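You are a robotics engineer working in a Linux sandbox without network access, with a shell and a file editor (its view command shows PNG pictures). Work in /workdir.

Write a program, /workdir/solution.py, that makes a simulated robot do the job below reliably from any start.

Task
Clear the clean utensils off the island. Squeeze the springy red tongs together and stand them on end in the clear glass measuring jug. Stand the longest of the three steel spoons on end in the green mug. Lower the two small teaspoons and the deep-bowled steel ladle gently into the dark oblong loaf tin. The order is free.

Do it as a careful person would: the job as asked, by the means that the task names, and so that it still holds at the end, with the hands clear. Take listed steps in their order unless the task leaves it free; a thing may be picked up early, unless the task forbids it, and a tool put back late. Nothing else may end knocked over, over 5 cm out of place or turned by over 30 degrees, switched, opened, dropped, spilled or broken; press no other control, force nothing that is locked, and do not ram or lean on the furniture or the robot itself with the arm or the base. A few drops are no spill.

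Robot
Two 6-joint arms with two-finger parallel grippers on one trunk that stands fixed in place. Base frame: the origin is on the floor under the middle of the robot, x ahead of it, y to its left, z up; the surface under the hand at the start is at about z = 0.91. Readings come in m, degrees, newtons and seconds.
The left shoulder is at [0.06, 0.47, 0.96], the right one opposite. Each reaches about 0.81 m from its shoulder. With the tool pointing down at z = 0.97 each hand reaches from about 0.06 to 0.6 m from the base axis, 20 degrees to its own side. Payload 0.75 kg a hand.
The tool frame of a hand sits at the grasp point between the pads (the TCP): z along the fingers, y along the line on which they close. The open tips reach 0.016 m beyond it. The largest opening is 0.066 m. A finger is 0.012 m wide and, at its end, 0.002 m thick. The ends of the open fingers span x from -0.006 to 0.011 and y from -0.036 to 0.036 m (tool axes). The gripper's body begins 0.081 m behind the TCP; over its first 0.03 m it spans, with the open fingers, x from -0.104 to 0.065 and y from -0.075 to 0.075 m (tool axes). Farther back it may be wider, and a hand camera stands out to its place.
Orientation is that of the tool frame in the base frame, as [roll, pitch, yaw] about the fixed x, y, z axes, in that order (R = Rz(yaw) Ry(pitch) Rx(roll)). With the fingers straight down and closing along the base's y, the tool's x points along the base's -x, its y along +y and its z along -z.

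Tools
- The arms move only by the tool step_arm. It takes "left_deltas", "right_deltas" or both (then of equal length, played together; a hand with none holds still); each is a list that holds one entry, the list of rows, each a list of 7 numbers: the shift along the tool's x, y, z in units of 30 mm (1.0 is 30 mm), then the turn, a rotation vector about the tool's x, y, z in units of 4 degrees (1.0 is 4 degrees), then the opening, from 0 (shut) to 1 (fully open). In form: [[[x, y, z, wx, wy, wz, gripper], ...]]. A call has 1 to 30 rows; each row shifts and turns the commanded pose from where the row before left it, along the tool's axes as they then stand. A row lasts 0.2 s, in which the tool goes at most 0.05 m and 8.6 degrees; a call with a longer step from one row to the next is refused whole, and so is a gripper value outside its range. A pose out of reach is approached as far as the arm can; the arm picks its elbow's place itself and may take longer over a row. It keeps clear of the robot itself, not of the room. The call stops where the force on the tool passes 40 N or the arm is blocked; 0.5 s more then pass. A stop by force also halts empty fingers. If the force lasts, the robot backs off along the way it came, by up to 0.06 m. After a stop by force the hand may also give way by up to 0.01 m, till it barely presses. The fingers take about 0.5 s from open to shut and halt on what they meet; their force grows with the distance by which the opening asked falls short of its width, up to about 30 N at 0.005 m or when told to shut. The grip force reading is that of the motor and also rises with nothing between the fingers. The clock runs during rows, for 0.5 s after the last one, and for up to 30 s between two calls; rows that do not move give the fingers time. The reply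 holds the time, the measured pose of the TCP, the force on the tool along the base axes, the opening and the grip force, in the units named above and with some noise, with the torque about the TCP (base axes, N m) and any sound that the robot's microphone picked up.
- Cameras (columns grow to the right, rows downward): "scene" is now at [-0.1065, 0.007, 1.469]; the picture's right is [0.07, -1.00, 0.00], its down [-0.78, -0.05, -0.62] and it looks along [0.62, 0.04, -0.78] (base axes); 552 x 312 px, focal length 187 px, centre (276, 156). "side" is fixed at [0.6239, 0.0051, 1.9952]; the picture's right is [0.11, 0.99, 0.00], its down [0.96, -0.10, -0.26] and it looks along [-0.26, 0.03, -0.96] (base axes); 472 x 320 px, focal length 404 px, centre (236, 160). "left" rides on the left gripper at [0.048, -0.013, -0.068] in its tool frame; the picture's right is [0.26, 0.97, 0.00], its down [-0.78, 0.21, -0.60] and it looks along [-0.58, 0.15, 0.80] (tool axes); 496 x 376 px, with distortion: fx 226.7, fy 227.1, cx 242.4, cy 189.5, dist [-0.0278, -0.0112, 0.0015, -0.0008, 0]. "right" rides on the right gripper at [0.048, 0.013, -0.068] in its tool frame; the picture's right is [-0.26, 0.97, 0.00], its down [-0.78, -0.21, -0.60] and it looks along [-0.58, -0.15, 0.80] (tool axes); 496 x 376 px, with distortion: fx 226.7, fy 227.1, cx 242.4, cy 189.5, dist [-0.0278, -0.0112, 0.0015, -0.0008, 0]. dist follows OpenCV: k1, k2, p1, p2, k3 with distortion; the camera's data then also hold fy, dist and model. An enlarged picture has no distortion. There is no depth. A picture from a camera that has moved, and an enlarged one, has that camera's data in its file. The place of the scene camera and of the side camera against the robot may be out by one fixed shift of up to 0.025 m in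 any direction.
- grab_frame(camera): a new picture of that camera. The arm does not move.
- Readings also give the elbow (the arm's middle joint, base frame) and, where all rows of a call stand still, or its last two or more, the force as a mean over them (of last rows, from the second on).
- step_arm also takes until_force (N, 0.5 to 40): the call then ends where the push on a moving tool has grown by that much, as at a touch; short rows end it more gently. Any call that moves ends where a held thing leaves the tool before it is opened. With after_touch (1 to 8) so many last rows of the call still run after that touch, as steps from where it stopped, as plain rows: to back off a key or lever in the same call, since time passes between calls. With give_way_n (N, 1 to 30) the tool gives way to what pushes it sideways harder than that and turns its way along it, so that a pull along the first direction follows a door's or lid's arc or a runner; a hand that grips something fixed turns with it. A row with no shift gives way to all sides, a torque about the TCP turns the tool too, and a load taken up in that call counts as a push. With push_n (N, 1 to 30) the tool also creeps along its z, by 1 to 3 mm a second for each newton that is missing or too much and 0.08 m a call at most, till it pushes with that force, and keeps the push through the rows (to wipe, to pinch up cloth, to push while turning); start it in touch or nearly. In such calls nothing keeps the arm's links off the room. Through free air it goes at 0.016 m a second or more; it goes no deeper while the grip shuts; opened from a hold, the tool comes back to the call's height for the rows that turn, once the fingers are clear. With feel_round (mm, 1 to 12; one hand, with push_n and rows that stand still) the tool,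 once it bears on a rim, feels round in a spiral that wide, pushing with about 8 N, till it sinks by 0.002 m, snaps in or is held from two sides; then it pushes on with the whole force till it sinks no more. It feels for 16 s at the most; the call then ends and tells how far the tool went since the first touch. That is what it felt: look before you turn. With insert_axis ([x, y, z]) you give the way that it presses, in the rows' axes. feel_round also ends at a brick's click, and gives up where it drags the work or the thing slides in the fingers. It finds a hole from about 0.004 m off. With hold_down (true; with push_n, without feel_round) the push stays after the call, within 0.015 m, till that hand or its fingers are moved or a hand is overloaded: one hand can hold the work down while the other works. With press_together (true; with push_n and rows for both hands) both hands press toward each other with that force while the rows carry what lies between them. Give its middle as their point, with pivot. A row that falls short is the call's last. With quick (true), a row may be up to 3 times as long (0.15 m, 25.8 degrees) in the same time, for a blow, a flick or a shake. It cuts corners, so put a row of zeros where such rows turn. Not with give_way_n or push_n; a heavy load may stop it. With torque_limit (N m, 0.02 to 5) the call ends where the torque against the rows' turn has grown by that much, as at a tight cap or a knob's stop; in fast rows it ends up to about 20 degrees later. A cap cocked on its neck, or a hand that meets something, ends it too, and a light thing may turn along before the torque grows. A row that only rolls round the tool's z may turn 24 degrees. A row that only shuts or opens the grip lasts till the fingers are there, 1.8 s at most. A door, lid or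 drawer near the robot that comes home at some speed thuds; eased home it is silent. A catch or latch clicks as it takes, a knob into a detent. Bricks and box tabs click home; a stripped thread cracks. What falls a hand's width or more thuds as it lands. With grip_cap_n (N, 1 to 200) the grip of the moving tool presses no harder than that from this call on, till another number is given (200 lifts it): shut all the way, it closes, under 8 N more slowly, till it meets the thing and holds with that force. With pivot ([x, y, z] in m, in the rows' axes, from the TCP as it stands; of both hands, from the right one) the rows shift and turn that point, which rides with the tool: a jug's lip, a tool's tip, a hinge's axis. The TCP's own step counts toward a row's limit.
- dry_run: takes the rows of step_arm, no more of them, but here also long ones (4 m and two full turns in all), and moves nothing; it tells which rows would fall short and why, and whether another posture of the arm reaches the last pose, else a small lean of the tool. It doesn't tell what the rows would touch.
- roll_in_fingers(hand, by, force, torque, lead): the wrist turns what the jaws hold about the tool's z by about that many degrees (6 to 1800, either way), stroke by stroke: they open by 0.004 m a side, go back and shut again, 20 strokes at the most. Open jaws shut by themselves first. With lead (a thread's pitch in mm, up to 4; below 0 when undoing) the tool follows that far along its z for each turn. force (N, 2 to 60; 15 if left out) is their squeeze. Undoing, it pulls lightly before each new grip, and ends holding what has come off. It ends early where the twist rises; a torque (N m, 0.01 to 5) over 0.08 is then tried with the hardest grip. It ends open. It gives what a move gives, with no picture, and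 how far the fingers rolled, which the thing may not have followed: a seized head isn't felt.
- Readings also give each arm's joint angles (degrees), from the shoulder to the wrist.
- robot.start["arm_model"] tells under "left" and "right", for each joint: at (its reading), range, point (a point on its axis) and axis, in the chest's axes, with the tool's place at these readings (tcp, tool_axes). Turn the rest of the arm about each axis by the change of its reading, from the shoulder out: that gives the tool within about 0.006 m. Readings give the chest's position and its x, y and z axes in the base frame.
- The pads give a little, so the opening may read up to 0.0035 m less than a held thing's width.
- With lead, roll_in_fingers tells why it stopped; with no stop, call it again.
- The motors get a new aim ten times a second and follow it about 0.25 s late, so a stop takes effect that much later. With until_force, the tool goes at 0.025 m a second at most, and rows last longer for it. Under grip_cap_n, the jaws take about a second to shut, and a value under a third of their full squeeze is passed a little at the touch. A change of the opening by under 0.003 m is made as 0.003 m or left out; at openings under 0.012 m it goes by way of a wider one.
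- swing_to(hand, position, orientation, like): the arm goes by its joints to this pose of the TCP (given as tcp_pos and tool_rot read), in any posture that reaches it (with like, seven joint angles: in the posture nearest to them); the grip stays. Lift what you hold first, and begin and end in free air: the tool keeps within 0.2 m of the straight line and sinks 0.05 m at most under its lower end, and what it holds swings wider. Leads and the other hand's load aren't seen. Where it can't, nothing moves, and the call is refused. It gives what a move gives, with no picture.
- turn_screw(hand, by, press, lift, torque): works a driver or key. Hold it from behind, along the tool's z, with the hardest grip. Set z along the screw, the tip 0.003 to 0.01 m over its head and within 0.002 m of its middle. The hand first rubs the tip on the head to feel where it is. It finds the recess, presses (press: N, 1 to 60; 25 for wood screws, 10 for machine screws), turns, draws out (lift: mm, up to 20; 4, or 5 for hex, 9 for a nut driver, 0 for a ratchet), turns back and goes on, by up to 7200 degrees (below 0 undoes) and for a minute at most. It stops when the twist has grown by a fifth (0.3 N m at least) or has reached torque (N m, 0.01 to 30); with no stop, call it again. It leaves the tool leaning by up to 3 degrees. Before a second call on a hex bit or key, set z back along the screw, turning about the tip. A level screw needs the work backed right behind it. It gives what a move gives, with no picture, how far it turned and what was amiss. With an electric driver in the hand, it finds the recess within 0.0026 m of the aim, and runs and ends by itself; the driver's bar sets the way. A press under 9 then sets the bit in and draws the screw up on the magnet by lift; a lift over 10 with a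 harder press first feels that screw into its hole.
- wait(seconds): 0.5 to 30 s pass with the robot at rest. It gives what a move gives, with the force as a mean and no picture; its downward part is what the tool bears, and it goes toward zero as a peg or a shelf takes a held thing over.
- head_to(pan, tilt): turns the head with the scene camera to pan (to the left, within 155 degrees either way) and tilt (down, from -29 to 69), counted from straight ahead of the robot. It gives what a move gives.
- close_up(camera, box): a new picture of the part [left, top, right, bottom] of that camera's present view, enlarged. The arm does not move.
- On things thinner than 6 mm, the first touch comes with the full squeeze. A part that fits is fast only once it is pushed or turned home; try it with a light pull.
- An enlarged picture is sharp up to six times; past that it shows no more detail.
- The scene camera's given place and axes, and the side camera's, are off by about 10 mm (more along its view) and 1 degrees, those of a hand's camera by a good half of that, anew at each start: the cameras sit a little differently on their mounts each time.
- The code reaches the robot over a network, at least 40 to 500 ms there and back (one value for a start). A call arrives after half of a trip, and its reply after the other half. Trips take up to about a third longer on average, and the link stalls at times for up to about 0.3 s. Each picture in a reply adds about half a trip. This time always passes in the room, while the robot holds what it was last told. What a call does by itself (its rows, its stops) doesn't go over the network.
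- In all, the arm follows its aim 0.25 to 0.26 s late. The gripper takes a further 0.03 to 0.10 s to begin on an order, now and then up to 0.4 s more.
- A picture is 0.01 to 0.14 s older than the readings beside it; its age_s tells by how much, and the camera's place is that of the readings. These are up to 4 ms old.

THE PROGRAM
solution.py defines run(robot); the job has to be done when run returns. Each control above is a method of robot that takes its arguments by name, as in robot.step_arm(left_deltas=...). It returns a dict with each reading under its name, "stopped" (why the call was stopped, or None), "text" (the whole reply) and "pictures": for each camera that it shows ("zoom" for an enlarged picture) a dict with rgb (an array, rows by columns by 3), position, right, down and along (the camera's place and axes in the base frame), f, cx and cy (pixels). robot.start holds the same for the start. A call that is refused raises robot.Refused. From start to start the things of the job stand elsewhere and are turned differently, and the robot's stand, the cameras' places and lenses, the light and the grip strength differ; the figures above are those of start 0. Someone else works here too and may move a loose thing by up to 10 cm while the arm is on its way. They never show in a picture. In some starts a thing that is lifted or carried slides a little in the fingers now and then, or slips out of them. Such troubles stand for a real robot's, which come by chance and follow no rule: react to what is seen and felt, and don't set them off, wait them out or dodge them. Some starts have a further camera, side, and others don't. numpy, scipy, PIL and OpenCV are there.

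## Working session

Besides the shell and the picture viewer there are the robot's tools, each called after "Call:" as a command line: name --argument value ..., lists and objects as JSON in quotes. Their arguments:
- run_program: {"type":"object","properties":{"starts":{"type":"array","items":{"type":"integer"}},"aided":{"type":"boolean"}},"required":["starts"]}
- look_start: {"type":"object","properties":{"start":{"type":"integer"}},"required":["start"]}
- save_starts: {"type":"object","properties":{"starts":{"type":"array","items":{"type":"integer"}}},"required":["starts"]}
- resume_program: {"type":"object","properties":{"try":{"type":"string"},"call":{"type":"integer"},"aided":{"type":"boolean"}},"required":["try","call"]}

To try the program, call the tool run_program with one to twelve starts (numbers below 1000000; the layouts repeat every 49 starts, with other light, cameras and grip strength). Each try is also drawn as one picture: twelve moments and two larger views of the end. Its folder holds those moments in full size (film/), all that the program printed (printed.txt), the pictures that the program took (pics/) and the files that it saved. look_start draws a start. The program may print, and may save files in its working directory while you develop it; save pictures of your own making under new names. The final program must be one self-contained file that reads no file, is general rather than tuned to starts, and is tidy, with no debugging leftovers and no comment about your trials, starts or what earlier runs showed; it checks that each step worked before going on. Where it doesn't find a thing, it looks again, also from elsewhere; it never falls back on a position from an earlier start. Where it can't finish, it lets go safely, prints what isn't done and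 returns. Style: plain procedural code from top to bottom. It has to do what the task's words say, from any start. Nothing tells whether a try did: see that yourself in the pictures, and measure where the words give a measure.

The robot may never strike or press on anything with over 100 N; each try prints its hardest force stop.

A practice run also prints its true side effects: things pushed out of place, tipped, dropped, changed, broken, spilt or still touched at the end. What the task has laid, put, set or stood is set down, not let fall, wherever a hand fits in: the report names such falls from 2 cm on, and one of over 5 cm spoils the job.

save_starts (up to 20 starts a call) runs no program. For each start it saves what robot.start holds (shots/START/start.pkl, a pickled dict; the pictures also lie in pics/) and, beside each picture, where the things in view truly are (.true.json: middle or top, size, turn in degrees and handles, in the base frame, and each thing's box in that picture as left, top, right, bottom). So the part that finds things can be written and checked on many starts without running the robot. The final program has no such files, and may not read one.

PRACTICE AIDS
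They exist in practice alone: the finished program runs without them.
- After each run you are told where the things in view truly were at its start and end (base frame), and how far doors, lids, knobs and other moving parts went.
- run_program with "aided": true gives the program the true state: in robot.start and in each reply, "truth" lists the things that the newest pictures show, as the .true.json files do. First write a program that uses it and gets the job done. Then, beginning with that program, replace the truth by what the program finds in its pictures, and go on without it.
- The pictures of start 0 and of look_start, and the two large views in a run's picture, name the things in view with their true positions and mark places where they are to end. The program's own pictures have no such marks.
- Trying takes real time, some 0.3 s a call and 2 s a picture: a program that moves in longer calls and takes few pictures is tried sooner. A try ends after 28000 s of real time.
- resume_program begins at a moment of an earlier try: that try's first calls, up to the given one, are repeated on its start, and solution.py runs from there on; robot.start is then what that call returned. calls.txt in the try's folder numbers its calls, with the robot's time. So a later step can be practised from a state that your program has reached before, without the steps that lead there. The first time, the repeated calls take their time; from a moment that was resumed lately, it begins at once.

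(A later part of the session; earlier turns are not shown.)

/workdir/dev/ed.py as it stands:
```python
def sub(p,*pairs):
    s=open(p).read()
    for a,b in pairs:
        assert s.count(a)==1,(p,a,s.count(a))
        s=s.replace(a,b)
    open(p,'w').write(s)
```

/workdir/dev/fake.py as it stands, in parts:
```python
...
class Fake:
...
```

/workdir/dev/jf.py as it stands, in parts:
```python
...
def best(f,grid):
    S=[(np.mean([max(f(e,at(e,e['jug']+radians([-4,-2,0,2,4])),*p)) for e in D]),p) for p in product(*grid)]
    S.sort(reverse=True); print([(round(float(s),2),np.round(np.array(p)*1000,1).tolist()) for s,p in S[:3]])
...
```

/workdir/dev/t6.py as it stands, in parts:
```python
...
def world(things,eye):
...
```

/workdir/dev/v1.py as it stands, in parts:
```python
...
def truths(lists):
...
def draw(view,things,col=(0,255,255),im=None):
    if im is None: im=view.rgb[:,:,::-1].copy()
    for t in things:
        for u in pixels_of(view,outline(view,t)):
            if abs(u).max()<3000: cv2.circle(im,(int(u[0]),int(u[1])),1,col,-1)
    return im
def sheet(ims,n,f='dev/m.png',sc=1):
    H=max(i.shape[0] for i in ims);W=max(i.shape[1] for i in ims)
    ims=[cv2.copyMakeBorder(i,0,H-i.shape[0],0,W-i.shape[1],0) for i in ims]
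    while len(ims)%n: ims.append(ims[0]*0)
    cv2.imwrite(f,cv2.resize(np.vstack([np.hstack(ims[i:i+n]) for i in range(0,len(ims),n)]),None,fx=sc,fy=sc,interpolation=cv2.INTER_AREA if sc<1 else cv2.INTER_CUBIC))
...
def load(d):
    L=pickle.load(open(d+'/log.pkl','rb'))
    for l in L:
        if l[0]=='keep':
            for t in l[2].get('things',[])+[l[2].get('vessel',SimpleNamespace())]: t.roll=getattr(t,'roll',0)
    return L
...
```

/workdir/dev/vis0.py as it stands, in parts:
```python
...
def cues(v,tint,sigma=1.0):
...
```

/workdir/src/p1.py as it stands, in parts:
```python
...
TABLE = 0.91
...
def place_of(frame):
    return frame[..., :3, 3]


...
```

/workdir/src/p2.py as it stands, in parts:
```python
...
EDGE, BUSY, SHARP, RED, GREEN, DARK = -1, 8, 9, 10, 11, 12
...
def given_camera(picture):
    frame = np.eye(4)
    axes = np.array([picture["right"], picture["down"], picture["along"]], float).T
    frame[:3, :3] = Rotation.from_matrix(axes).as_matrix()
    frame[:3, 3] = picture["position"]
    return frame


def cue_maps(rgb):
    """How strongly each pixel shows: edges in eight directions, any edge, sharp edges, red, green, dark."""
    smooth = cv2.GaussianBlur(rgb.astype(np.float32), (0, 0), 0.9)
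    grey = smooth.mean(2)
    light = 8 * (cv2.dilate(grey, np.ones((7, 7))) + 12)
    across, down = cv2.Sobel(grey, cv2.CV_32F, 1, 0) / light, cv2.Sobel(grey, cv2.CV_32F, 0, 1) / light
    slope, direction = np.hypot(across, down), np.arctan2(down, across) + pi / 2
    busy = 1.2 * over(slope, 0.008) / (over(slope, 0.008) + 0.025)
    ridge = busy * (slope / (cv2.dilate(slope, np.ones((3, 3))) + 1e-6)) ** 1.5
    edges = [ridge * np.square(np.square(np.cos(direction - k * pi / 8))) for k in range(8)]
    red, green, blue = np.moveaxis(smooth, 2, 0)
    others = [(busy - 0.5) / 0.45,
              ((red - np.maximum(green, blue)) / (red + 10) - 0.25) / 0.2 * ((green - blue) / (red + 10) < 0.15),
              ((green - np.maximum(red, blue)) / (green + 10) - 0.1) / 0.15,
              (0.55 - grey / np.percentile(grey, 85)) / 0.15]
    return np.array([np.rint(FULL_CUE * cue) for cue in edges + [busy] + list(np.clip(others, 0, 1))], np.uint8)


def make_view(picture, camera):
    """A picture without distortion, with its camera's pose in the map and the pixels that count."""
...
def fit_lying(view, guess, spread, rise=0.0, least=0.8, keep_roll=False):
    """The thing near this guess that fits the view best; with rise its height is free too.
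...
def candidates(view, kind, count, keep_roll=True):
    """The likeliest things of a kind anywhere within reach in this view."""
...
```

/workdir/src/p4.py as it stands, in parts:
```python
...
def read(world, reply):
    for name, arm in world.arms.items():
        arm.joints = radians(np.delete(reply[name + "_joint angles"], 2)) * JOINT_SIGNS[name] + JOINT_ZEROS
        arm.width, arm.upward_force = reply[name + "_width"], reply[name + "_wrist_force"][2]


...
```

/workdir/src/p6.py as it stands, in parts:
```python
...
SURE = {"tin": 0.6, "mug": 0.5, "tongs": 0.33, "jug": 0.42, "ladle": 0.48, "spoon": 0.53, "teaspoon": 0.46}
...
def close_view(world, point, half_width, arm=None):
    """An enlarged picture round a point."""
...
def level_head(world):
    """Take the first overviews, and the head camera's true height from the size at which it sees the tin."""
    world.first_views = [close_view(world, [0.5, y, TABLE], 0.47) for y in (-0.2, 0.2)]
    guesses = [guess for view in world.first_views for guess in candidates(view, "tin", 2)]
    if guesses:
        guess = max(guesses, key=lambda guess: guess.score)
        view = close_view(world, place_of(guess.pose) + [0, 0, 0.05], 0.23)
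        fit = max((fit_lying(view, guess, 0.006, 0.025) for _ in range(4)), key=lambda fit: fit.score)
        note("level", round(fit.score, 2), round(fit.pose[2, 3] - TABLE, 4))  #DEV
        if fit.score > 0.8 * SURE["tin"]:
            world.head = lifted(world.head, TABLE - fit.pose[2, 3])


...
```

Call:
run_program --starts '[71,72,74,75,77,79]' --aided true

```text
start 71: the program ran to its end; ended at 399 s after 246 calls; force stops 0; side effects: none; picture: runs/015_start71/film.png
truly, at the start (base frame, m): tongs middle [0.466, -0.124, 0.925], turned 90.0 degrees; measuring jug top [0.58, -0.08, 0.917], turned -90.0 degrees; spoon middle [0.326, 0.142, 0.919], turned -8.0 degrees; mug top [0.557, 0.2, 0.917], turned 35.0 degrees; teaspoon middle [0.554, 0.096, 0.917], turned -12.0 degrees; loaf tin middle [0.277, -0.105, 0.945], turned 87.0 degrees; teaspoon middle [0.36, 0.276, 0.917], turned -20.0 degrees; sauce ladle middle [0.53, -0.28, 0.94], turned 90.0 degrees; measuring jug middle [0.58, -0.057, 0.969], turned -90.0 degrees; mug middle [0.572, 0.21, 0.957], turned 35.0 degrees; split vanilla pod middle [0.605, 0.229, 0.912], turned -98.0 degrees
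truly, at the end (base frame, m): tongs middle [0.548, -0.111, 1.049], turned 31.0 degrees; measuring jug top [0.58, -0.08, 0.917], turned -90.0 degrees; spoon middle [0.575, 0.178, 0.994], turned 137.0 degrees; mug top [0.557, 0.2, 0.917], turned 35.0 degrees; teaspoon middle [0.304, -0.107, 0.921], turned -92.0 degrees; loaf tin middle [0.274, -0.107, 0.945], turned 87.0 degrees; teaspoon middle [0.257, -0.108, 0.921], turned -95.0 degrees; sauce ladle middle [0.279, -0.11, 0.944], turned 91.0 degrees; sugar bowl middle [0.545, 0.45, 0.946], turned -90.0 degrees; baked custard middle [0.56, 0.565, 0.934], turned -60.0 degrees; kitchen torch middle [0.535, 0.669, 0.98], turned -70.0 degrees; mug middle [0.572, 0.21, 0.957], turned 35.0 degrees
truly, parts that move: kitchen timer dial turns from 0 (shut) to 355 (open) degrees: 0 at the start, 0 to 0 on the way, 0 at the end; torch gas knob turns from 0 (shut) to 90 (open) degrees: 0 at the start, 0 to 0 on the way, 0 at the end; torch igniter slides from 0 (shut) to 5 (open) mm: -0 at the start, -0 to -0 on the way, -0 at the end
Setback: the teaspoon is not where it was.

start 72: the program ran to its end; ended at 344 s after 227 calls; force stops 0; side effects: none; picture: runs/015_start72/film.png
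truly, at the start (base frame, m): tongs middle [0.47, -0.14, 0.925], turned 94.0 degrees; measuring jug top [0.63, -0.03, 0.917], turned -90.0 degrees; spoon middle [0.521, 0.162, 0.919], turned 89.0 degrees; mug top [0.668, 0.162, 0.917], turned 4.0 degrees; teaspoon middle [0.545, 0.337, 0.917], turned -15.0 degrees; loaf tin middle [0.327, -0.043, 0.945], turned -96.0 degrees; teaspoon middle [0.35, 0.258, 0.917], turned 156.0 degrees; sauce ladle middle [0.581, -0.244, 0.94], turned -81.0 degrees; measuring jug middle [0.63, -0.007, 0.969], turned -90.0 degrees
truly, at the end (base frame, m): tongs middle [0.651, -0.041, 1.053], turned 172.0 degrees; measuring jug top [0.63, -0.03, 0.917], turned -90.0 degrees; spoon middle [0.686, 0.142, 0.993], turned 134.0 degrees; mug top [0.668, 0.162, 0.917], turned 4.0 degrees; teaspoon middle [0.344, -0.05, 0.924], turned -97.0 degrees; loaf tin middle [0.328, -0.046, 0.945], turned -96.0 degrees; teaspoon middle [0.312, -0.043, 0.921], turned -97.0 degrees; sauce ladle middle [0.342, -0.038, 0.943], turned -90.0 degrees; sugar bowl middle [0.595, 0.5, 0.946], turned -90.0 degrees; torch gas knob middle [0.575, 0.745, 1.058], turned to 0.0 degrees (shut 0.0, open 90.0)
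truly, parts that move: torch gas knob turns from 0 (shut) to 90 (open) degrees: 0 at the start, 0 to 0 on the way, 0 at the end; kitchen timer dial turns from 0 (shut) to 355 (open) degrees: 0 at the start, 0 to 0 on the way, 0 at the end

start 74: the program ran to its end; ended at 400 s after 228 calls; force stops 0; side effects: none; picture: runs/015_start74/film.png
truly, at the start (base frame, m): tongs middle [0.475, -0.089, 0.925], turned -79.0 degrees; measuring jug top [0.63, -0.03, 0.917], turned -90.0 degrees; spoon middle [0.44, 0.18, 0.919], turned -90.0 degrees; mug top [0.689, 0.172, 0.917], turned -91.0 degrees; teaspoon middle [0.534, 0.301, 0.917], turned 65.0 degrees; loaf tin middle [0.329, -0.033, 0.945], turned -89.0 degrees; teaspoon middle [0.332, 0.321, 0.917], turned -160.0 degrees; sauce ladle middle [0.58, -0.23, 0.94], turned 90.0 degrees; measuring jug middle [0.63, -0.007, 0.969], turned -90.0 degrees; mug middle [0.689, 0.154, 0.957], turned -91.0 degrees
truly, at the end (base frame, m): tongs middle [0.667, -0.006, 1.049], turned -133.0 degrees; measuring jug top [0.63, -0.03, 0.917], turned -90.0 degrees; spoon middle [0.715, 0.171, 0.993], turned 179.0 degrees; mug top [0.689, 0.172, 0.917], turned -91.0 degrees; teaspoon middle [0.349, -0.036, 0.921], turned 90.0 degrees; loaf tin middle [0.329, -0.034, 0.945], turned -89.0 degrees; teaspoon middle [0.317, -0.033, 0.921], turned -84.0 degrees; sauce ladle middle [0.349, -0.032, 0.938], turned 93.0 degrees; sugar bowl middle [0.595, 0.5, 0.946], turned -90.0 degrees
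truly, parts that move: kitchen timer dial turns from 0 (shut) to 355 (open) degrees: 0 at the start, 0 to 0 on the way, 0 at the end; torch gas knob turns from 0 (shut) to 90 (open) degrees: 0 at the start, 0 to 0 on the way, 0 at the end

start 75: the program ran to its end; ended at 929 s after 428 calls; force stops 0; side effects: teaspoon is still touched; teaspoon was dropped, not set down; teaspoon was let fall 14 cm into its place; picture: runs/015_start75/film.png
truly, at the start (base frame, m): tongs middle [0.405, -0.135, 0.925], turned 90.0 degrees; measuring jug top [0.58, -0.03, 0.917], turned -90.0 degrees; spoon middle [0.39, 0.18, 0.919], turned -90.0 degrees; mug top [0.537, 0.136, 0.917], turned -179.0 degrees; teaspoon middle [0.49, 0.268, 0.917], turned -74.0 degrees; loaf tin middle [0.284, -0.016, 0.945], turned -93.0 degrees; teaspoon middle [0.278, 0.181, 0.917], turned -33.0 degrees; sauce ladle middle [0.522, -0.226, 0.94], turned 71.0 degrees; mug middle [0.519, 0.135, 0.957], turned -179.0 degrees; measuring jug middle [0.58, -0.007, 0.969], turned -90.0 degrees
truly, at the end (base frame, m): tongs middle [0.595, -0.036, 1.053], turned -164.0 degrees; measuring jug top [0.58, -0.03, 0.917], turned -90.0 degrees; spoon middle [0.4, 0.183, 0.919], turned -94.0 degrees; mug top [0.537, 0.136, 0.917], turned -179.0 degrees; teaspoon middle [0.49, 0.268, 0.917], turned -74.0 degrees; loaf tin middle [0.284, -0.016, 0.945], turned -93.0 degrees; teaspoon middle [0.178, 0.202, 0.83], turned 161.0 degrees; sauce ladle middle [0.522, -0.226, 0.94], turned 71.0 degrees; sugar bowl middle [0.545, 0.5, 0.946], turned -90.0 degrees; baked custard middle [0.56, 0.615, 0.934], turned -60.0 degrees; kitchen torch middle [0.535, 0.719, 0.98], turned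 -70.0 degrees; split vanilla pod middle [0.605, 0.279, 0.912], turned -98.0 degrees
truly, parts that move: torch gas knob turns from 0 (shut) to 90 (open) degrees: 0 at the start, 0 to 0 on the way, 0 at the end; kitchen timer dial turns from 0 (shut) to 355 (open) degrees: 0 at the start, 0 to 0 on the way, 0 at the end
Setback: the tin is not where it was.
Setback: the tin is not where it was.
Setback: the left arm was stopped in row 8 (left hand): the held thing left the tool; the commanded pose is now the measured one.
Setback: the tin is not where it was.
Setback: the jug is not where it was.
Not done: the teaspoon has not been put in the tin.
Not done: the ladle has not been put in the tin.
Not done: the spoon has not been put in the mug.

start 77: the program ran to its end; ended at 378 s after 230 calls; force stops 0; side effects: none; picture: runs/015_start77/film.png
truly, at the start (base frame, m): tongs middle [0.41, -0.244, 0.925], turned 86.0 degrees; measuring jug top [0.58, -0.08, 0.917], turned -90.0 degrees; spoon middle [0.39, 0.13, 0.919], turned -90.0 degrees; mug top [0.66, 0.089, 0.917], turned -176.0 degrees; teaspoon middle [0.506, 0.155, 0.917], turned 139.0 degrees; loaf tin middle [0.3, -0.08, 0.945], turned -90.0 degrees; teaspoon middle [0.305, 0.201, 0.917], turned 111.0 degrees; sauce ladle middle [0.522, -0.294, 0.94], turned -83.0 degrees; measuring jug middle [0.58, -0.057, 0.969], turned -90.0 degrees; mug middle [0.642, 0.087, 0.957], turned -176.0 degrees; split vanilla pod middle [0.605, 0.229, 0.912], turned -98.0 degrees
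truly, at the end (base frame, m): tongs middle [0.624, -0.08, 1.049], turned -166.0 degrees; measuring jug top [0.58, -0.08, 0.917], turned -90.0 degrees; spoon middle [0.685, 0.08, 0.992], turned 163.0 degrees; mug top [0.66, 0.089, 0.917], turned -176.0 degrees; teaspoon middle [0.329, -0.081, 0.921], turned 99.0 degrees; loaf tin middle [0.302, -0.083, 0.945], turned -90.0 degrees; teaspoon middle [0.282, -0.085, 0.921], turned -91.0 degrees; sauce ladle middle [0.314, -0.076, 0.941], turned -84.0 degrees; sugar bowl middle [0.545, 0.45, 0.946], turned -90.0 degrees; torch gas knob middle [0.525, 0.695, 1.058], turned to 0.0 degrees (shut 0.0, open 90.0); baked custard middle [0.56, 0.565, 0.934], turned -60.0 degrees; kitchen torch middle [0.535, 0.669, 0.98], turned -70.0 degrees
truly, parts that move: torch gas knob turns from 0 (shut) to 90 (open) degrees: 0 at the start, 0 to 0 on the way, 0 at the end; torch igniter slides from 0 (shut) to 5 (open) mm: -0 at the start, -0 to -0 on the way, -0 at the end; kitchen timer dial turns from 0 (shut) to 355 (open) degrees: 0 at the start, 0 to 0 on the way, 0 at the end

start 79: the program ran to its end; ended at 452 s after 242 calls; force stops 0; side effects: none; picture: runs/015_start79/film.png
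truly, at the start (base frame, m): tongs middle [0.455, -0.235, 0.925], turned 90.0 degrees; measuring jug top [0.597, -0.056, 0.917], turned -171.0 degrees; spoon middle [0.44, 0.08, 0.919], turned -90.0 degrees; mug top [0.604, 0.095, 0.917], turned 176.0 degrees; teaspoon middle [0.546, 0.259, 0.917], turned -50.0 degrees; loaf tin middle [0.326, -0.133, 0.945], turned -91.0 degrees; teaspoon middle [0.347, 0.194, 0.917], turned -78.0 degrees; sauce ladle middle [0.556, -0.433, 0.94], turned -71.0 degrees; mug middle [0.586, 0.096, 0.957], turned 176.0 degrees; measuring jug middle [0.62, -0.052, 0.969], turned -171.0 degrees
truly, at the end (base frame, m): tongs middle [0.64, -0.047, 1.049], turned -154.0 degrees; measuring jug top [0.597, -0.056, 0.917], turned -171.0 degrees; spoon middle [0.631, 0.093, 0.993], turned 172.0 degrees; mug top [0.604, 0.095, 0.917], turned 176.0 degrees; teaspoon middle [0.352, -0.123, 0.921], turned -83.0 degrees; loaf tin middle [0.326, -0.134, 0.945], turned -91.0 degrees; teaspoon middle [0.301, -0.128, 0.921], turned -95.0 degrees; sauce ladle middle [0.326, -0.128, 0.944], turned -88.0 degrees; torch gas knob middle [0.575, 0.645, 1.058], turned to 0.0 degrees (shut 0.0, open 90.0); kitchen torch middle [0.584, 0.619, 0.98], turned -70.0 degrees; sugar bowl middle [0.595, 0.4, 0.946], turned -90.0 degrees; baked custard middle [0.61, 0.515, 0.934], turned -60.0 degrees
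truly, parts that move: torch gas knob turns from 0 (shut) to 90 (open) degrees: 0 at the start, 0 to 0 on the way, 0 at the end; torch igniter slides from 0 (shut) to 5 (open) mm: -0 at the start, -0 to -0 on the way, -0 at the end; kitchen timer dial turns from 0 (shut) to 355 (open) degrees: 0 at the start, 0 to 0 on the way, 0 at the end
Setback: the teaspoon is not where it was.
```

```bash
cd /workdir && export OMP_NUM_THREADS=1; python dev/au.py runs/015*; grep -vE ' (lower|way|sidestep|down|in) ' runs/015_start75/notes.txt | head -90 | cut -c1-170
```

```text
015_start71 | falls tea 0 tea 0 lad 0 spo 5 ton 1 | loaf tin 4mm@91(teaspoon:set); loaf tin 6mm@166(ladle:set)
015_start72 | falls tea 1 tea 1 lad 10 spo 12 ton 1 | 
015_start74 | falls tea 0 tea 1 lad 18 spo 7 ton 4 | 
015_start75 | falls ton 0 | 
015_start77 | falls tea 1 tea 0 lad 4 spo 11 ton 3 | loaf tin 4mm@113(teaspoon:set)
015_start79 | falls tea 1 tea 0 lad 0 spo 9 ton 4 | 
8 level 0.59 0.0271
12 find tin None [(0.7), (0.7), (0.55), (0.54)] [(0.61), (0.61)] (array([0.726, 0.47 , 0.91 ]), 0)
15 find mug None [(0.52), (0.52), (0.52), (0.52)] [(0.53), (0.52), (0.52)] (array([0.465, 0.134, 0.91 ]), 0)
16 find tongs None [(0.62), (0.57), (0.55), (0.44)] [(0.56)] (array([ 0.367, -0.125,  0.91 ]), 0)
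19 find jug None [(0.39), (0.37), (0.29), (0.27)] [(0.33), (0.34), (0.24)] (array([ 0.514, -0.022,  0.91 ]), 0)
20 find ladle None [(0.53), (0.45)] [(0.54)] (array([ 0.458, -0.198,  0.91 ]), 0)
22 find spoon None [(0.47), (0.4)] [(0.39), (0.02)] (array([ 0.773, -0.616,  0.91 ]), 0)
25 find teaspoon None [(0.6), (0.52), (0.52), (0.47)] [(0.57), (0.45), (0.52)] (array([0.338, 0.164, 0.91 ]), 0)
26 find teaspoon None [(0.53), (0.47)] [(0.47)] (array([0.223, 0.172, 0.91 ]), 0)
28 sighting left 0.41 21 [-0.0385 -0.0212  0.0194]
30 sighting left 0.45 14 [-0.0206  0.0145 -0.0261]
33 sighting left 0.26 21 [-0.028   0.0196 -0.0433]
35 sighting left 0.35 24 [0.0195 0.0129 0.0015]
37 sighting left 0.33 17 [ 0.0348  0.0111 -0.0172]
39 sighting left 0.28 23 [-0.0231 -0.0259  0.0065]
39 arm [ 0.2  2.2  0.5 -0.   0.5 -5.8] [-0.0071  0.0018 -0.0021]
41 sighting right 0.35 25 [-0.0416  0.0068 -0.0136]
43 sighting right 0.32 21 [-0.012   0.0051  0.0023]
46 sighting right 0.37 20 [-0.0095  0.0474 -0.0025]
48 sighting right 0.39 13 [-0.0011  0.063   0.0389]
50 sighting right 0.4 14 [ 0.0043  0.0529 -0.0128]
52 sighting right 0.37 25 [-0.0056  0.0218 -0.0194]
52 arm [ 1.9 -1.7  1.4 -1.3 -0.1  6.5] [ 0.0025 -0.0058  0.0191]
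52 plan teaspoon 12.9 5.3 ('left', 0, (-0.025), array([-24.,  -8.,   0.]))
59 look 0.01 teaspoon 0.5 0 [-0.001  -0.0051  0.    ]
61 look 0.004 teaspoon 0.49 0 [0.0008 0.0094 0.    ]
66 touch -0.0012 [ 0.0021 -0.0028 -0.0025]
67 shut 0.0076 [ 0.0007 -0.0007 -0.0014]
70 held teaspoon 0 0.0076 0.94 0.42 [12.  2.  1.  3. 14.]
70 placing 10.6 [ 0.017 -0.019  0.102 -0.13   3.234]
74 held teaspoon 0 0.0074 0.44 0.27 [  6.   3.   3. -34.  -0.]
74 there tin 0.41 0.62 0.0022
74 there tin 0.27 1.0 0.0212
74 TROUBLE the tin is not where it was
94 there mug 0.52 1.0 0.0057
94 there tongs 0.54 1.0 0.0025
94 there ladle 0.54 1.0 0.0046
94 there teaspoon 0.5 1.0 0.0209
94 there teaspoon 0.54 0.73 0.0008
97 find tin None [(0.7), (0.7), (0.56), (0.55)] [(0.6), (0.6), (0.52)] (array([0.727, 0.47 , 0.91 ]), 0)
100 find jug None [(0.4), (0.38), (0.31), (0.3)] [(0.33), (0.33), (0.29)] (array([ 0.51 , -0.024,  0.91 ]), 0)
103 find spoon None [(0.47), (0.43), (0.34), (0.33)] [(0.09), (0.0), (0.15)] (array([0.343, 0.058, 0.91 ]), 0)
105 find teaspoon None [(0.64), (0.63), (0.62), (0.58)] [(0.69), (0.64)] (array([0.343, 0.167, 0.91 ]), 0)
105 plan teaspoon 15.9 4.8 ('left', 0, (-0.019), array([-26.,  -4.,   2.]))
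112 look 0.01 teaspoon 0.62 0 [0.0006 0.0054 0.    ]
114 look 0.004 teaspoon 0.64 0 [-0.0029  0.0067  0.    ]
119 relieved 0.0045 17.1
119 touch 0.005 [0.0013 0.0014 0.0038]
120 shut 0.0066 [ 0.0019  0.0018 -0.0011]
123 held teaspoon 0 0.0066 0.95 0.83 [ 3.  4. -0. -1.  0.]
123 placing 8.1 [-0.02  -0.016 -0.055 -0.023 -0.061]
128 held teaspoon 0 0.0062 0.58 0.31 [-0.  4.  3. -7. -1.]
128 there tin 0.44 0.77 0.0013
128 there tin 0.29 1.0 0.0164
128 TROUBLE the tin is not where it was
142 there mug 0.52 1.0 0.0074
142 there tongs 0.55 1.0 0.0004
142 there ladle 0.55 1.0 0.0059
142 there teaspoon 0.56 0.71 0.0087
142 there teaspoon 0.46 1.0 0.0015
145 find tin None [(0.7), (0.7), (0.54), (0.54)] [(0.6), (0.6), (0.45)] (array([0.727, 0.47 , 0.91 ]), 0)
148 find jug None [(0.39), (0.38), (0.31), (0.3)] [(0.33), (0.33), (0.25)] (array([ 0.511, -0.024,  0.91 ]), 0)
149 find spoon None [(0.48)] [(0.37)] (array([ 0.77 , -0.614,  0.91 ]), 0)
149 plan teaspoon 13.8 6.1 ('left', 0, (-0.03), array([-25.,   9.,  -1.]))
156 look 0.01 teaspoon 0.66 0 [0.0027 0.0032 0.    ]
158 look 0.004 teaspoon 0.66 0 [-0.0018  0.0041  0.    ]
163 relieved 0.0031 14.3
163 touch 0.0063 [ 0.0014 -0.0011  0.005 ]
164 shut 0.007 [ 0.0003 -0.0005 -0.0003]
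170 there mug 0.52 1.0 0.006
170 there tongs 0.56 1.0 0.0016
170 there ladle 0.55 1.0 0.0059
170 there teaspoon 0.52 1.0 0.0201
170 there tin 0.7 1.0 0.0002
173 find jug None [(0.39), (0.38), (0.3), (0.3)] [(0.33), (0.34), (0.26)] (array([ 0.513, -0.022,  0.91 ]), 0)
176 find spoon None [(0.44), (0.36), (0.34), (0.33)] [(0.0), (0.14), (0.1)] (array([0.343, 0.058, 0.91 ]), 0)
178 find teaspoon None [(0.64), (0.63), (0.62), (0.61)] [(0.61), (0.7)] (array([0.343, 0.169, 0.91 ]), 0)
179 find teaspoon None [(0.3)] [(0.48)] (array([ 0.776, -0.623,  0.91 ]), 0)
179 plan teaspoon 15.7 7.0 ('left', 0, (-0.02), array([-28.,  -2.,  -2.]))
186 look 0.01 teaspoon 0.47 0 [-0.0007 -0.0025  0.    ]
188 look 0.004 teaspoon 0.53 0 [0.0025 0.0028 0.    ]
193 touch -0.0002 [ 0.001  -0.0004 -0.0012]
194 shut 0.007 [-0.0002 -0.0001 -0.    ]
197 held teaspoon 0 0.007 0.94 0.39 [12.  4.  2.  6. 14.]
197 placing 11.0 [ 0.016 -0.018  0.092 -0.144  3.25 ]
201 held teaspoon 0 0.007 0.46 0.28 [-35.   2.   2.  52.  -0.]
201 there tin 0.44 0.62 0.0028
201 there tin 0.27 1.0 0.013
201 TROUBLE the tin is not where it was
224 there mug 0.52 1.0 0.0023
```

View /workdir/runs/015_start75/film.png

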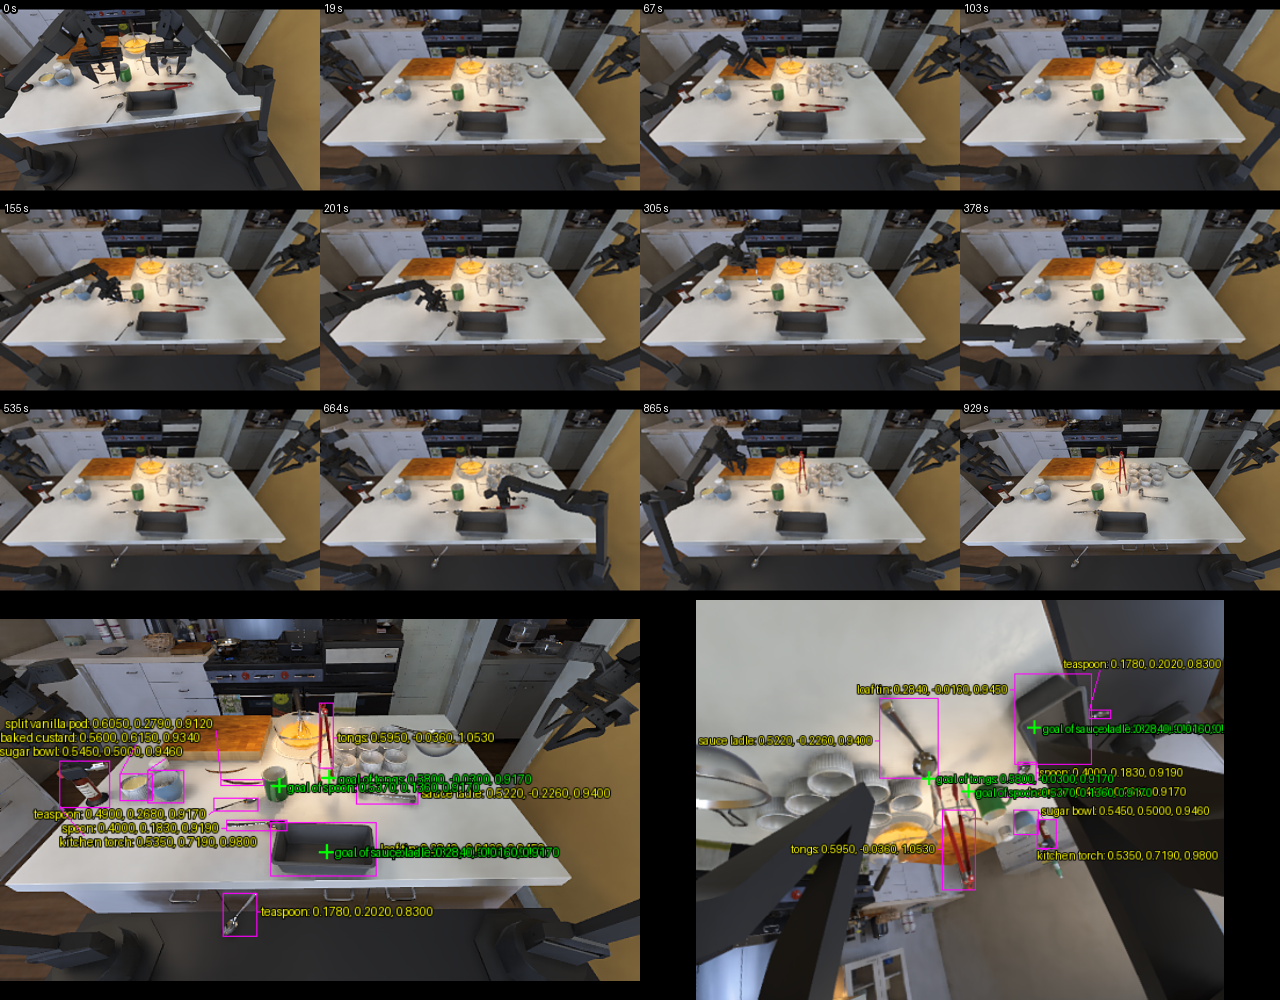

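```bash
cd /workdir && export OMP_NUM_THREADS=1; cat > dev/c75.py <<'E'
exec(open('dev/v1.py').read())
L=load('runs/015_start75'); C=[l for l in L if l[0]!='keep']
for i,(n,kw,r) in enumerate(C[:12]): print(i+1,n,{k:v for k,v in kw.items() if 'deltas' not in k},{k:(p['rgb'].shape,round(p['f']),p['cx'],p['cy']) for k,p in r.get('pictures',{}).items()})
head=given_camera([r for n,kw,r in C if n=='grab_frame'][0]['pictures']['scene']); print(place_of(head)*1000)
T=truths([l[2].get('truth',[]) for l in C[:8]]); ims=[]
for n,kw,r in [c for c in C if c[0]=='close_up'][:2]:
    v=make_view(r['pictures']['zoom'],head); g=v.rgb.mean(2); print('p85',np.percentile(g,85),np.percentile(g,95))
    cs=candidates(v,'tin',3); print([(round(c.score,2),np.round(place_of(c.pose)*1000)) for c in cs])
    ims+= [draw(v,[t for t in T if t.kind=='tin'],im=draw(v,cs,(255,0,255))),cv2.cvtColor(v.cues[DARK],cv2.COLOR_GRAY2BGR)]
sheet(ims,2,sc=1.3)
E
python dev/c75.py
```

```text
1 start {} {'scene': ((312, 552, 3), 218, 276.0, 156.0), 'right': ((376, 496, 3), 227, 242.4, 189.5), 'left': ((376, 496, 3), 227, 242.4, 189.5), 'side': ((320, 472, 3), 359, 236.0, 160.0)}
2 step_arm {'grip_cap_n': 200} {}
3 step_arm {'grip_cap_n': 200} {}
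4 head_to {'pan': 0, 'tilt': 45} {}
5 grab_frame {'camera': 'scene'} {'scene': ((312, 552, 3), 218, 276.0, 156.0)}
6 close_up {'camera': 'scene', 'box': [205, 81, 453, 222]} {'zoom': ((312, 552, 3), 483, 158.7, 166.0)}
7 close_up {'camera': 'scene', 'box': [99, 81, 348, 221]} {'zoom': ((312, 552, 3), 484, 392.4, 167.1)}
8 close_up {'camera': 'scene', 'box': [114, 73, 216, 130]} {'zoom': ((312, 552, 3), 1181, 876.7, 450.9)}
9 close_up {'camera': 'scene', 'box': [205, 81, 453, 222]} {'zoom': ((312, 552, 3), 483, 158.7, 166.0)}
10 close_up {'camera': 'scene', 'box': [99, 81, 348, 221]} {'zoom': ((312, 552, 3), 484, 392.4, 167.1)}
11 close_up {'camera': 'scene', 'box': [114, 74, 221, 135]} {'zoom': ((312, 552, 3), 1116, 831.0, 419.4)}
12 close_up {'camera': 'scene', 'box': [114, 74, 221, 135]} {'zoom': ((312, 552, 3), 1116, 831.0, 419.4)}
[ -97.3    0.1 1480.8]
p85 166.0 193.33333333333334
[(np.float32(0.52), array([260.,  -3., 910.])), (np.float32(0.45), array([791., 274., 910.])), (np.float32(0.51), array([ 659., -655.,  910.]))]
p85 177.66666666666666 193.66666666666666
[(np.float32(0.6), array([772., 500., 910.])), (np.float32(0.52), array([259.,  -3., 910.])), (np.float32(0.6), array([772., 501., 910.]))]
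```

View /workdir/dev/m.png

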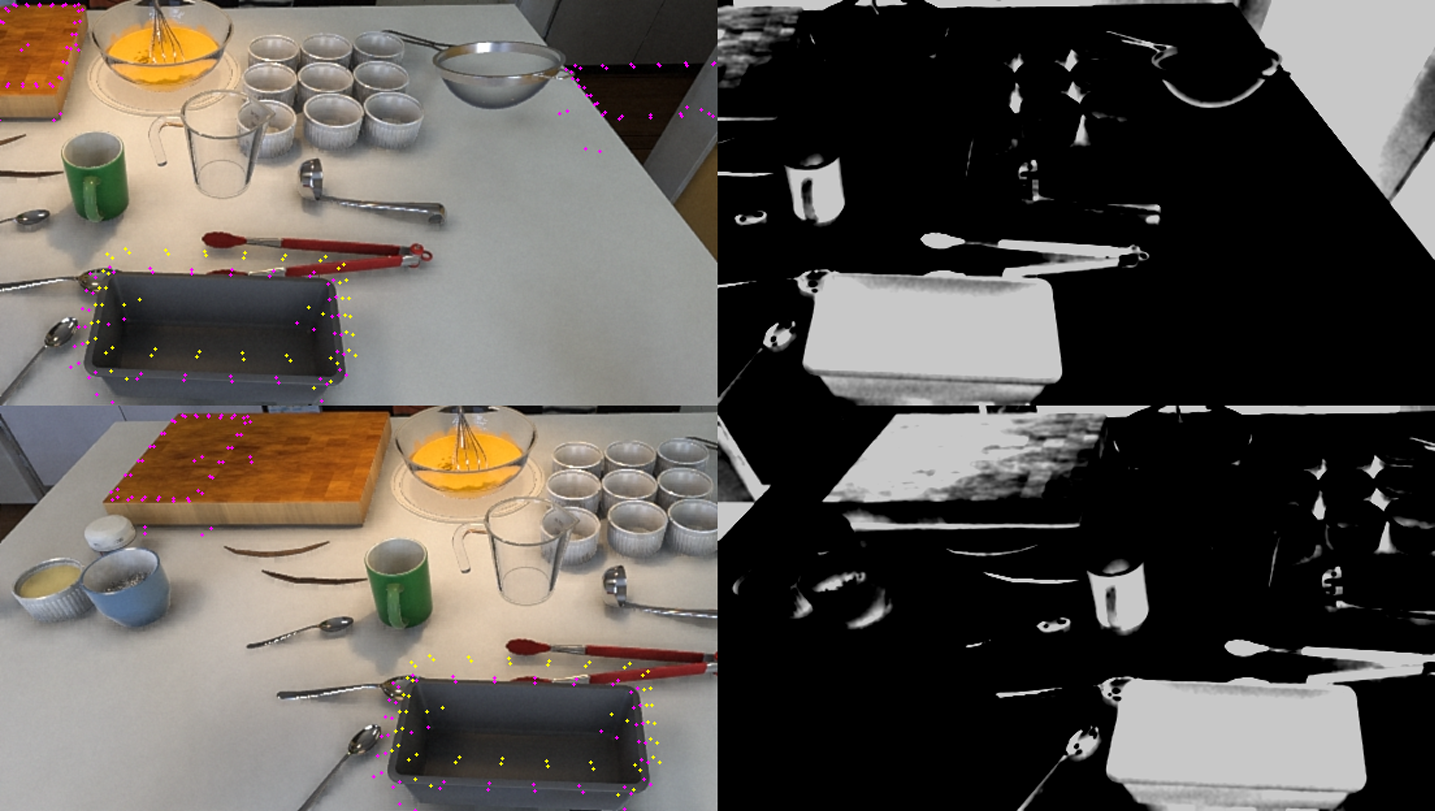

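```bash
cd /workdir && export OMP_NUM_THREADS=1; cat dev/fake.py; ls shots | wc -l; ls runs | tr '\n' ' '; grep -h ' level ' runs/*/notes.txt | awk '{printf "%s/%.0f ",$3,$4*1000}'; echo; for f in runs/01[2-5]*/notes.txt; do awk '$2=="sighting"{s+=$4;n++; if(m==""||$4<m)m=$4} END{printf "%.2f/%.2f ",s/n,m}' $f; done
```

```text
# survey on recorded pictures
exec(open('dev/v1.py').read())
class Fake:
    def __init__(s,L):
        s.start=L[0][2]; s.Z=[l[2]['pictures']['zoom'] for l in L[:22] if l[0]=='close_up' and l[1]['camera']=='scene']; s.base=[l[2]['pictures']['scene'] for l in L if l[0]=='grab_frame' and l[1]['camera']=='scene'][0]
    def close_up(s,camera,box):
        # stitch from the recorded zooms
        b=s.base; k=552/(box[2]-box[0]); p=dict(b,f=b['f']*k,cx=(b['cx']-box[0])*k,cy=(b['cy']-box[1])*k); out=np.zeros((312,552,3),np.uint8)
        for z in sorted([b]+s.Z,key=lambda z:z['f']):
            a=p['f']/z['f']; M=np.array([[a,0,p['cx']-.5-a*(z['cx']-.5)],[0,a,p['cy']-.5-a*(z['cy']-.5)]])
            im=z['rgb'] if a>0.7 else cv2.GaussianBlur(z['rgb'],(0,0),0.35/a)
            m=cv2.warpAffine(np.ones(im.shape[:2],np.float32),M,(552,312))>.999; out[m]=cv2.warpAffine(im,M,(552,312),flags=cv2.INTER_CUBIC,borderMode=cv2.BORDER_REPLICATE)[m]
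        p['rgb']=out; return {'pictures':{'zoom':p}}
def note(*a): N.append(' '.join(str(x).replace('np.float64','').replace('np.float32','') for x in a))
for d in sorted(glob.glob(sys.argv[2]))[int(sys.argv[1])::2]:
    s=int(d.split('start')[1]); L=pickle.load(open(d+'/log.pkl','rb')); T=truths([l[2].get('truth',[]) for l in L[:12] if l[0]!='keep']); N=[]; t0=time.time()
    r=Fake(L); w=SimpleNamespace(robot=r,things=[],head=given_camera(r.base),arms={},last_seen=[]); level_head(w); survey(w)
    A=np.array([place_of(t.pose) for t in w.things]); M=[min([u for u in T if u.kind==t.kind],key=lambda u:norm(place_of(u.pose-t.pose))) for t in w.things]; Bm=np.array([place_of(u.pose) for u in M])
    e=(A-Bm)[:,:2]; a=(Bm-Bm.mean(0))[:,:2]; e-=e.mean(0); th=(a[:,0]*e[:,1]-a[:,1]*e[:,0]).sum()/(a*a).sum(); e-=th*a[:,::-1]*[-1,1]
    print(s,'%.0fs'%(time.time()-t0),'missing',missing(w),'err',norm(e,axis=1)*1000,'yaw',np.array([degrees(step_between(t.pose,u.pose)[1][2]) for t,u in zip(w.things,M) if t.kind!='tin']),'score',np.array([round(t.score*100) for t in w.things]),[t.roll for t in w.things if t.roll])
    if len(sys.argv)>3 and s in eval(sys.argv[3]): print('\n'.join(N))
60
004_start0 005_start0 005_start3 006_start0 006_start1 006_start13 006_start16 006_start2 006_start20 006_start25 006_start33 006_start41 006_start43 006_start6 006_start7 007_start0 007_start25 007_start41 007_start43 007_start7 009_start0 009_start16 009_start33 010_start0 010_start15 010_start2 010_start20 010_start41 010_start43 011_start54 011_start59 011_start61 011_start67 011_start70 012_start53 012_start57 012_start58 012_start60 012_start67 013_start55 013_start56 013_start60 013_start63 013_start66 013_start73 014_start50 014_start52 014_start62 014_start68 014_start76 014_start78 015_start71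 015_start72 015_start74 015_start75 015_start77 015_start79 0.69/1 0.66/24 0.67/22 0.65/6 0.7/1 0.77/0 0.72/-3 0.67/17 0.77/2 0.75/19 0.76/7 0.78/-5 0.76/21 0.77/6 0.78/3 0.76/21 0.78/5 0.79/7 0.78/12 0.76/-3 0.78/11 0.71/10 0.78/26 0.79/7 0.78/16 0.81/16 0.78/26 0.78/-6 0.77/21 0.74/0 0.79/18 0.8/7 0.78/19 0.77/11 0.79/-6 0.73/17 0.84/-0 0.81/2 0.71/-2 0.59/27 0.75/12 0.75/13 
0.48/0.35 0.50/0.40 0.51/0.31 0.49/0.42 0.48/0.36 0.49/0.41 0.53/0.40 0.49/0.41 0.46/0.33 0.49/0.38 0.50/0.37 0.47/0.35 0.49/0.38 0.49/0.32 0.51/0.40 0.50/0.33 0.52/0.41 0.49/0.35 0.48/0.35 0.46/0.33 0.36/0.26 0.50/0.38 0.52/0.42 
```

```bash
cd /workdir && export OMP_NUM_THREADS=1; python - <<'E'
exec(open('dev/ed.py').read())
sub('src/p2.py',
('''    red, green, blue = np.moveaxis(smooth, 2, 0)
''','''    (red, green, blue), brightest = np.moveaxis(smooth, 2, 0), smooth.max(2)
'''),
('''              (0.55 - grey / np.percentile(grey, 85)) / 0.15]''','''              (0.55 - brightest / np.percentile(brightest, 85)) / 0.15]'''))
sub('src/p6.py',
('''    guesses = [guess for view in world.first_views for guess in candidates(view, "tin", 2)]
''','''    guesses = [fit_lying(view, guess, 0.006, 0.025) for view in world.first_views for guess in candidates(view, "tin", 3)]
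    note("tins", [(round(g.score, 2), np.round(place_of(g.pose), 3)) for g in guesses])  #DEV
'''),
('''        fit = max((fit_lying(view, guess, 0.006, 0.025) for _ in range(4)), key=lambda fit: fit.score)
''','''        fit = max((fit_lying(view, guess, 0.004, 0.015) for _ in range(4)), key=lambda fit: fit.score)
'''),
('''        if fit.score > 0.8 * SURE["tin"]:''','''        if fit.score > SURE["tin"]:'''))
E
cat > dev/lv.py <<'E'
src=open('dev/fake.py').read().split('for d in sorted')[0]; exec(src)
for d in sorted(glob.glob(sys.argv[2]))[int(sys.argv[1])::2]:
    L=pickle.load(open(d+'/log.pkl','rb')); N=[]; r=Fake(L); w=SimpleNamespace(robot=r,things=[],head=given_camera(r.base),arms={},last_seen=[])
    np.set_printoptions(precision=2)
    def note(*a): N.append(a)
    level_head(w); g=N[0][1]; best=max(g,key=lambda x:x[0]); other=max([x[0] for x in g if norm((x[1]-best[1])[:2])>0.1]+[0])
    old=[x.split()[2:] for x in open(d+'/notes.txt') if ' level ' in x]
    print(d,'best %.2f z%.0f other %.2f'%(best[0],(best[1][2]-TABLE)*1000,other),'final %.2f %.0f'%(N[1][1],N[1][2]*1000),'old',old)
E
(python dev/lv.py 0 'runs/01*' > /tmp/a.txt & python dev/lv.py 1 'runs/01*' > /tmp/b.txt; wait); sort /tmp/a.txt /tmp/b.txt
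```

```text
runs/010_start0 best 0.78 z0 other 0.66 final 0.79 2 old [['0.77', '0.0019']]
runs/010_start15 best 0.79 z18 other 0.00 final 0.78 19 old [['0.75', '0.0186']]
runs/010_start2 best 0.74 z7 other 0.44 final 0.77 8 old [['0.76', '0.0069']]
runs/010_start20 best 0.78 z-4 other 0.00 final 0.78 -5 old [['0.78', '-0.0049']]
runs/010_start41 best 0.78 z23 other 0.00 final 0.76 23 old [['0.76', '0.0212']]
runs/010_start43 best 0.78 z5 other 0.56 final 0.79 6 old [['0.77', '0.0056']]
runs/011_start54 best 0.80 z1 other 0.54 final 0.79 2 old [['0.78', '0.0029']]
runs/011_start59 best 0.77 z20 other 0.41 final 0.77 21 old [['0.76', '0.0211']]
runs/011_start61 best 0.78 z4 other 0.57 final 0.80 5 old [['0.78', '0.0051']]
runs/011_start67 best 0.81 z6 other 0.58 final 0.81 6 old [['0.79', '0.0068']]
runs/011_start70 best 0.76 z13 other 0.00 final 0.78 12 old [['0.78', '0.0124']]
runs/012_start53 best 0.79 z-4 other 0.00 final 0.79 -3 old [['0.76', '-0.003']]
runs/012_start57 best 0.79 z11 other 0.00 final 0.79 11 old [['0.78', '0.0109']]
runs/012_start58 best 0.73 z11 other 0.54 final 0.74 10 old [['0.71', '0.0104']]
runs/012_start60 best 0.79 z23 other 0.00 final 0.79 26 old [['0.78', '0.0259']]
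runs/012_start67 best 0.80 z5 other 0.57 final 0.80 7 old [['0.79', '0.0074']]
runs/013_start55 best 0.77 z17 other 0.00 final 0.79 16 old [['0.78', '0.0163']]
runs/013_start56 best 0.80 z17 other 0.00 final 0.81 15 old [['0.81', '0.0161']]
runs/013_start60 best 0.80 z26 other 0.00 final 0.80 26 old [['0.78', '0.0261']]
runs/013_start63 best 0.79 z-6 other 0.00 final 0.80 -8 old [['0.78', '-0.0064']]
runs/013_start66 best 0.79 z21 other 0.00 final 0.79 21 old [['0.77', '0.0213']]
runs/013_start73 best 0.73 z1 other 0.55 final 0.76 0 old [['0.74', '0.0002']]
runs/014_start50 best 0.80 z15 other 0.00 final 0.81 18 old [['0.79', '0.0179']]
runs/014_start52 best 0.81 z5 other 0.00 final 0.81 7 old [['0.8', '0.0072']]
runs/014_start62 best 0.78 z20 other 0.00 final 0.79 18 old [['0.78', '0.0186']]
runs/014_start68 best 0.82 z10 other 0.48 final 0.80 11 old [['0.77', '0.0109']]
runs/014_start76 best 0.80 z-5 other 0.49 final 0.80 -5 old [['0.79', '-0.0058']]
runs/014_start78 best 0.71 z17 other 0.41 final 0.74 17 old [['0.73', '0.0172']]
runs/015_start71 best 0.85 z0 other 0.00 final 0.84 -1 old [['0.84', '-0.0003']]
runs/015_start72 best 0.81 z1 other 0.55 final 0.82 3 old [['0.81', '0.0017']]
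runs/015_start74 best 0.76 z-3 other 0.58 final 0.73 -2 old [['0.71', '-0.0017']]
runs/015_start75 best 0.76 z-27 other 0.57 final 0.76 -26 old [['0.59', '0.0271']]
runs/015_start77 best 0.75 z10 other 0.40 final 0.76 10 old [['0.75', '0.0117']]
runs/015_start79 best 0.77 z11 other 0.00 final 0.77 12 old [['0.75', '0.0133']]
```

```bash
cd /workdir && export OMP_NUM_THREADS=1; cat > dev/lv2.py <<'E'
src=open('dev/fake.py').read().split('for d in sorted')[0]; exec(src); ims=[]
for d in sys.argv[1:]:
    L=pickle.load(open(d+'/log.pkl','rb')); r=Fake(L); w=SimpleNamespace(robot=r,things=[],head=given_camera(r.base),arms={},last_seen=[])
    for y in (-0.2,0.2):
        v=close_view(w,[0.5,y,TABLE],0.47); g=[fit_lying(v,c,0.006,0.025) for c in candidates(v,'tin',3)]
        print(d,y,[('%.2f'%x.score,np.round(place_of(x.pose)*1000)) for x in g])
        if any(0.45<x.score<0.7 for x in g): ims.append(draw(v,[x for x in g if 0.45<x.score<0.7]))
sheet(ims,2,sc=1)
E
python dev/lv2.py runs/010_start0 runs/011_start67 runs/015_start74 runs/015_start75
```

```text
runs/010_start0 -0.2 [('0.78', array([ 302., -191.,  910.])), ('0.57', array([ 271., -190.,  914.])), ('0.48', array([ 232., -138.,  921.]))]
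runs/010_start0 0.2 [('0.66', array([672., 655., 883.])), ('0.52', array([ 327., -194.,  881.])), ('0.49', array([ 225., -136.,  929.]))]
runs/011_start67 -0.2 [('0.80', array([302., -19., 915.])), ('0.54', array([270., -19., 919.])), ('0.58', array([ 648., -637.,  900.]))]
runs/011_start67 0.2 [('0.80', array([302., -19., 916.])), ('0.81', array([301., -19., 917.])), ('0.48', array([202.,  32., 959.]))]
runs/015_start74 -0.2 [('0.75', array([334., -35., 908.])), ('0.56', array([293., -35., 908.])), ('0.58', array([ 627., -622.,  914.]))]
runs/015_start74 0.2 [('0.75', array([336., -35., 906.])), ('0.56', array([293., -35., 908.])), ('0.75', array([335., -35., 907.]))]
runs/015_start75 -0.2 [('0.76', array([276.,  -9., 883.])), ('0.57', array([ 565., -575.,  930.])), ('0.51', array([ 654., -652.,  913.]))]
runs/015_start75 0.2 [('0.77', array([275.,  -9., 884.])), ('0.76', array([275.,  -9., 885.])), ('0.47', array([189., -58., 918.]))]
```

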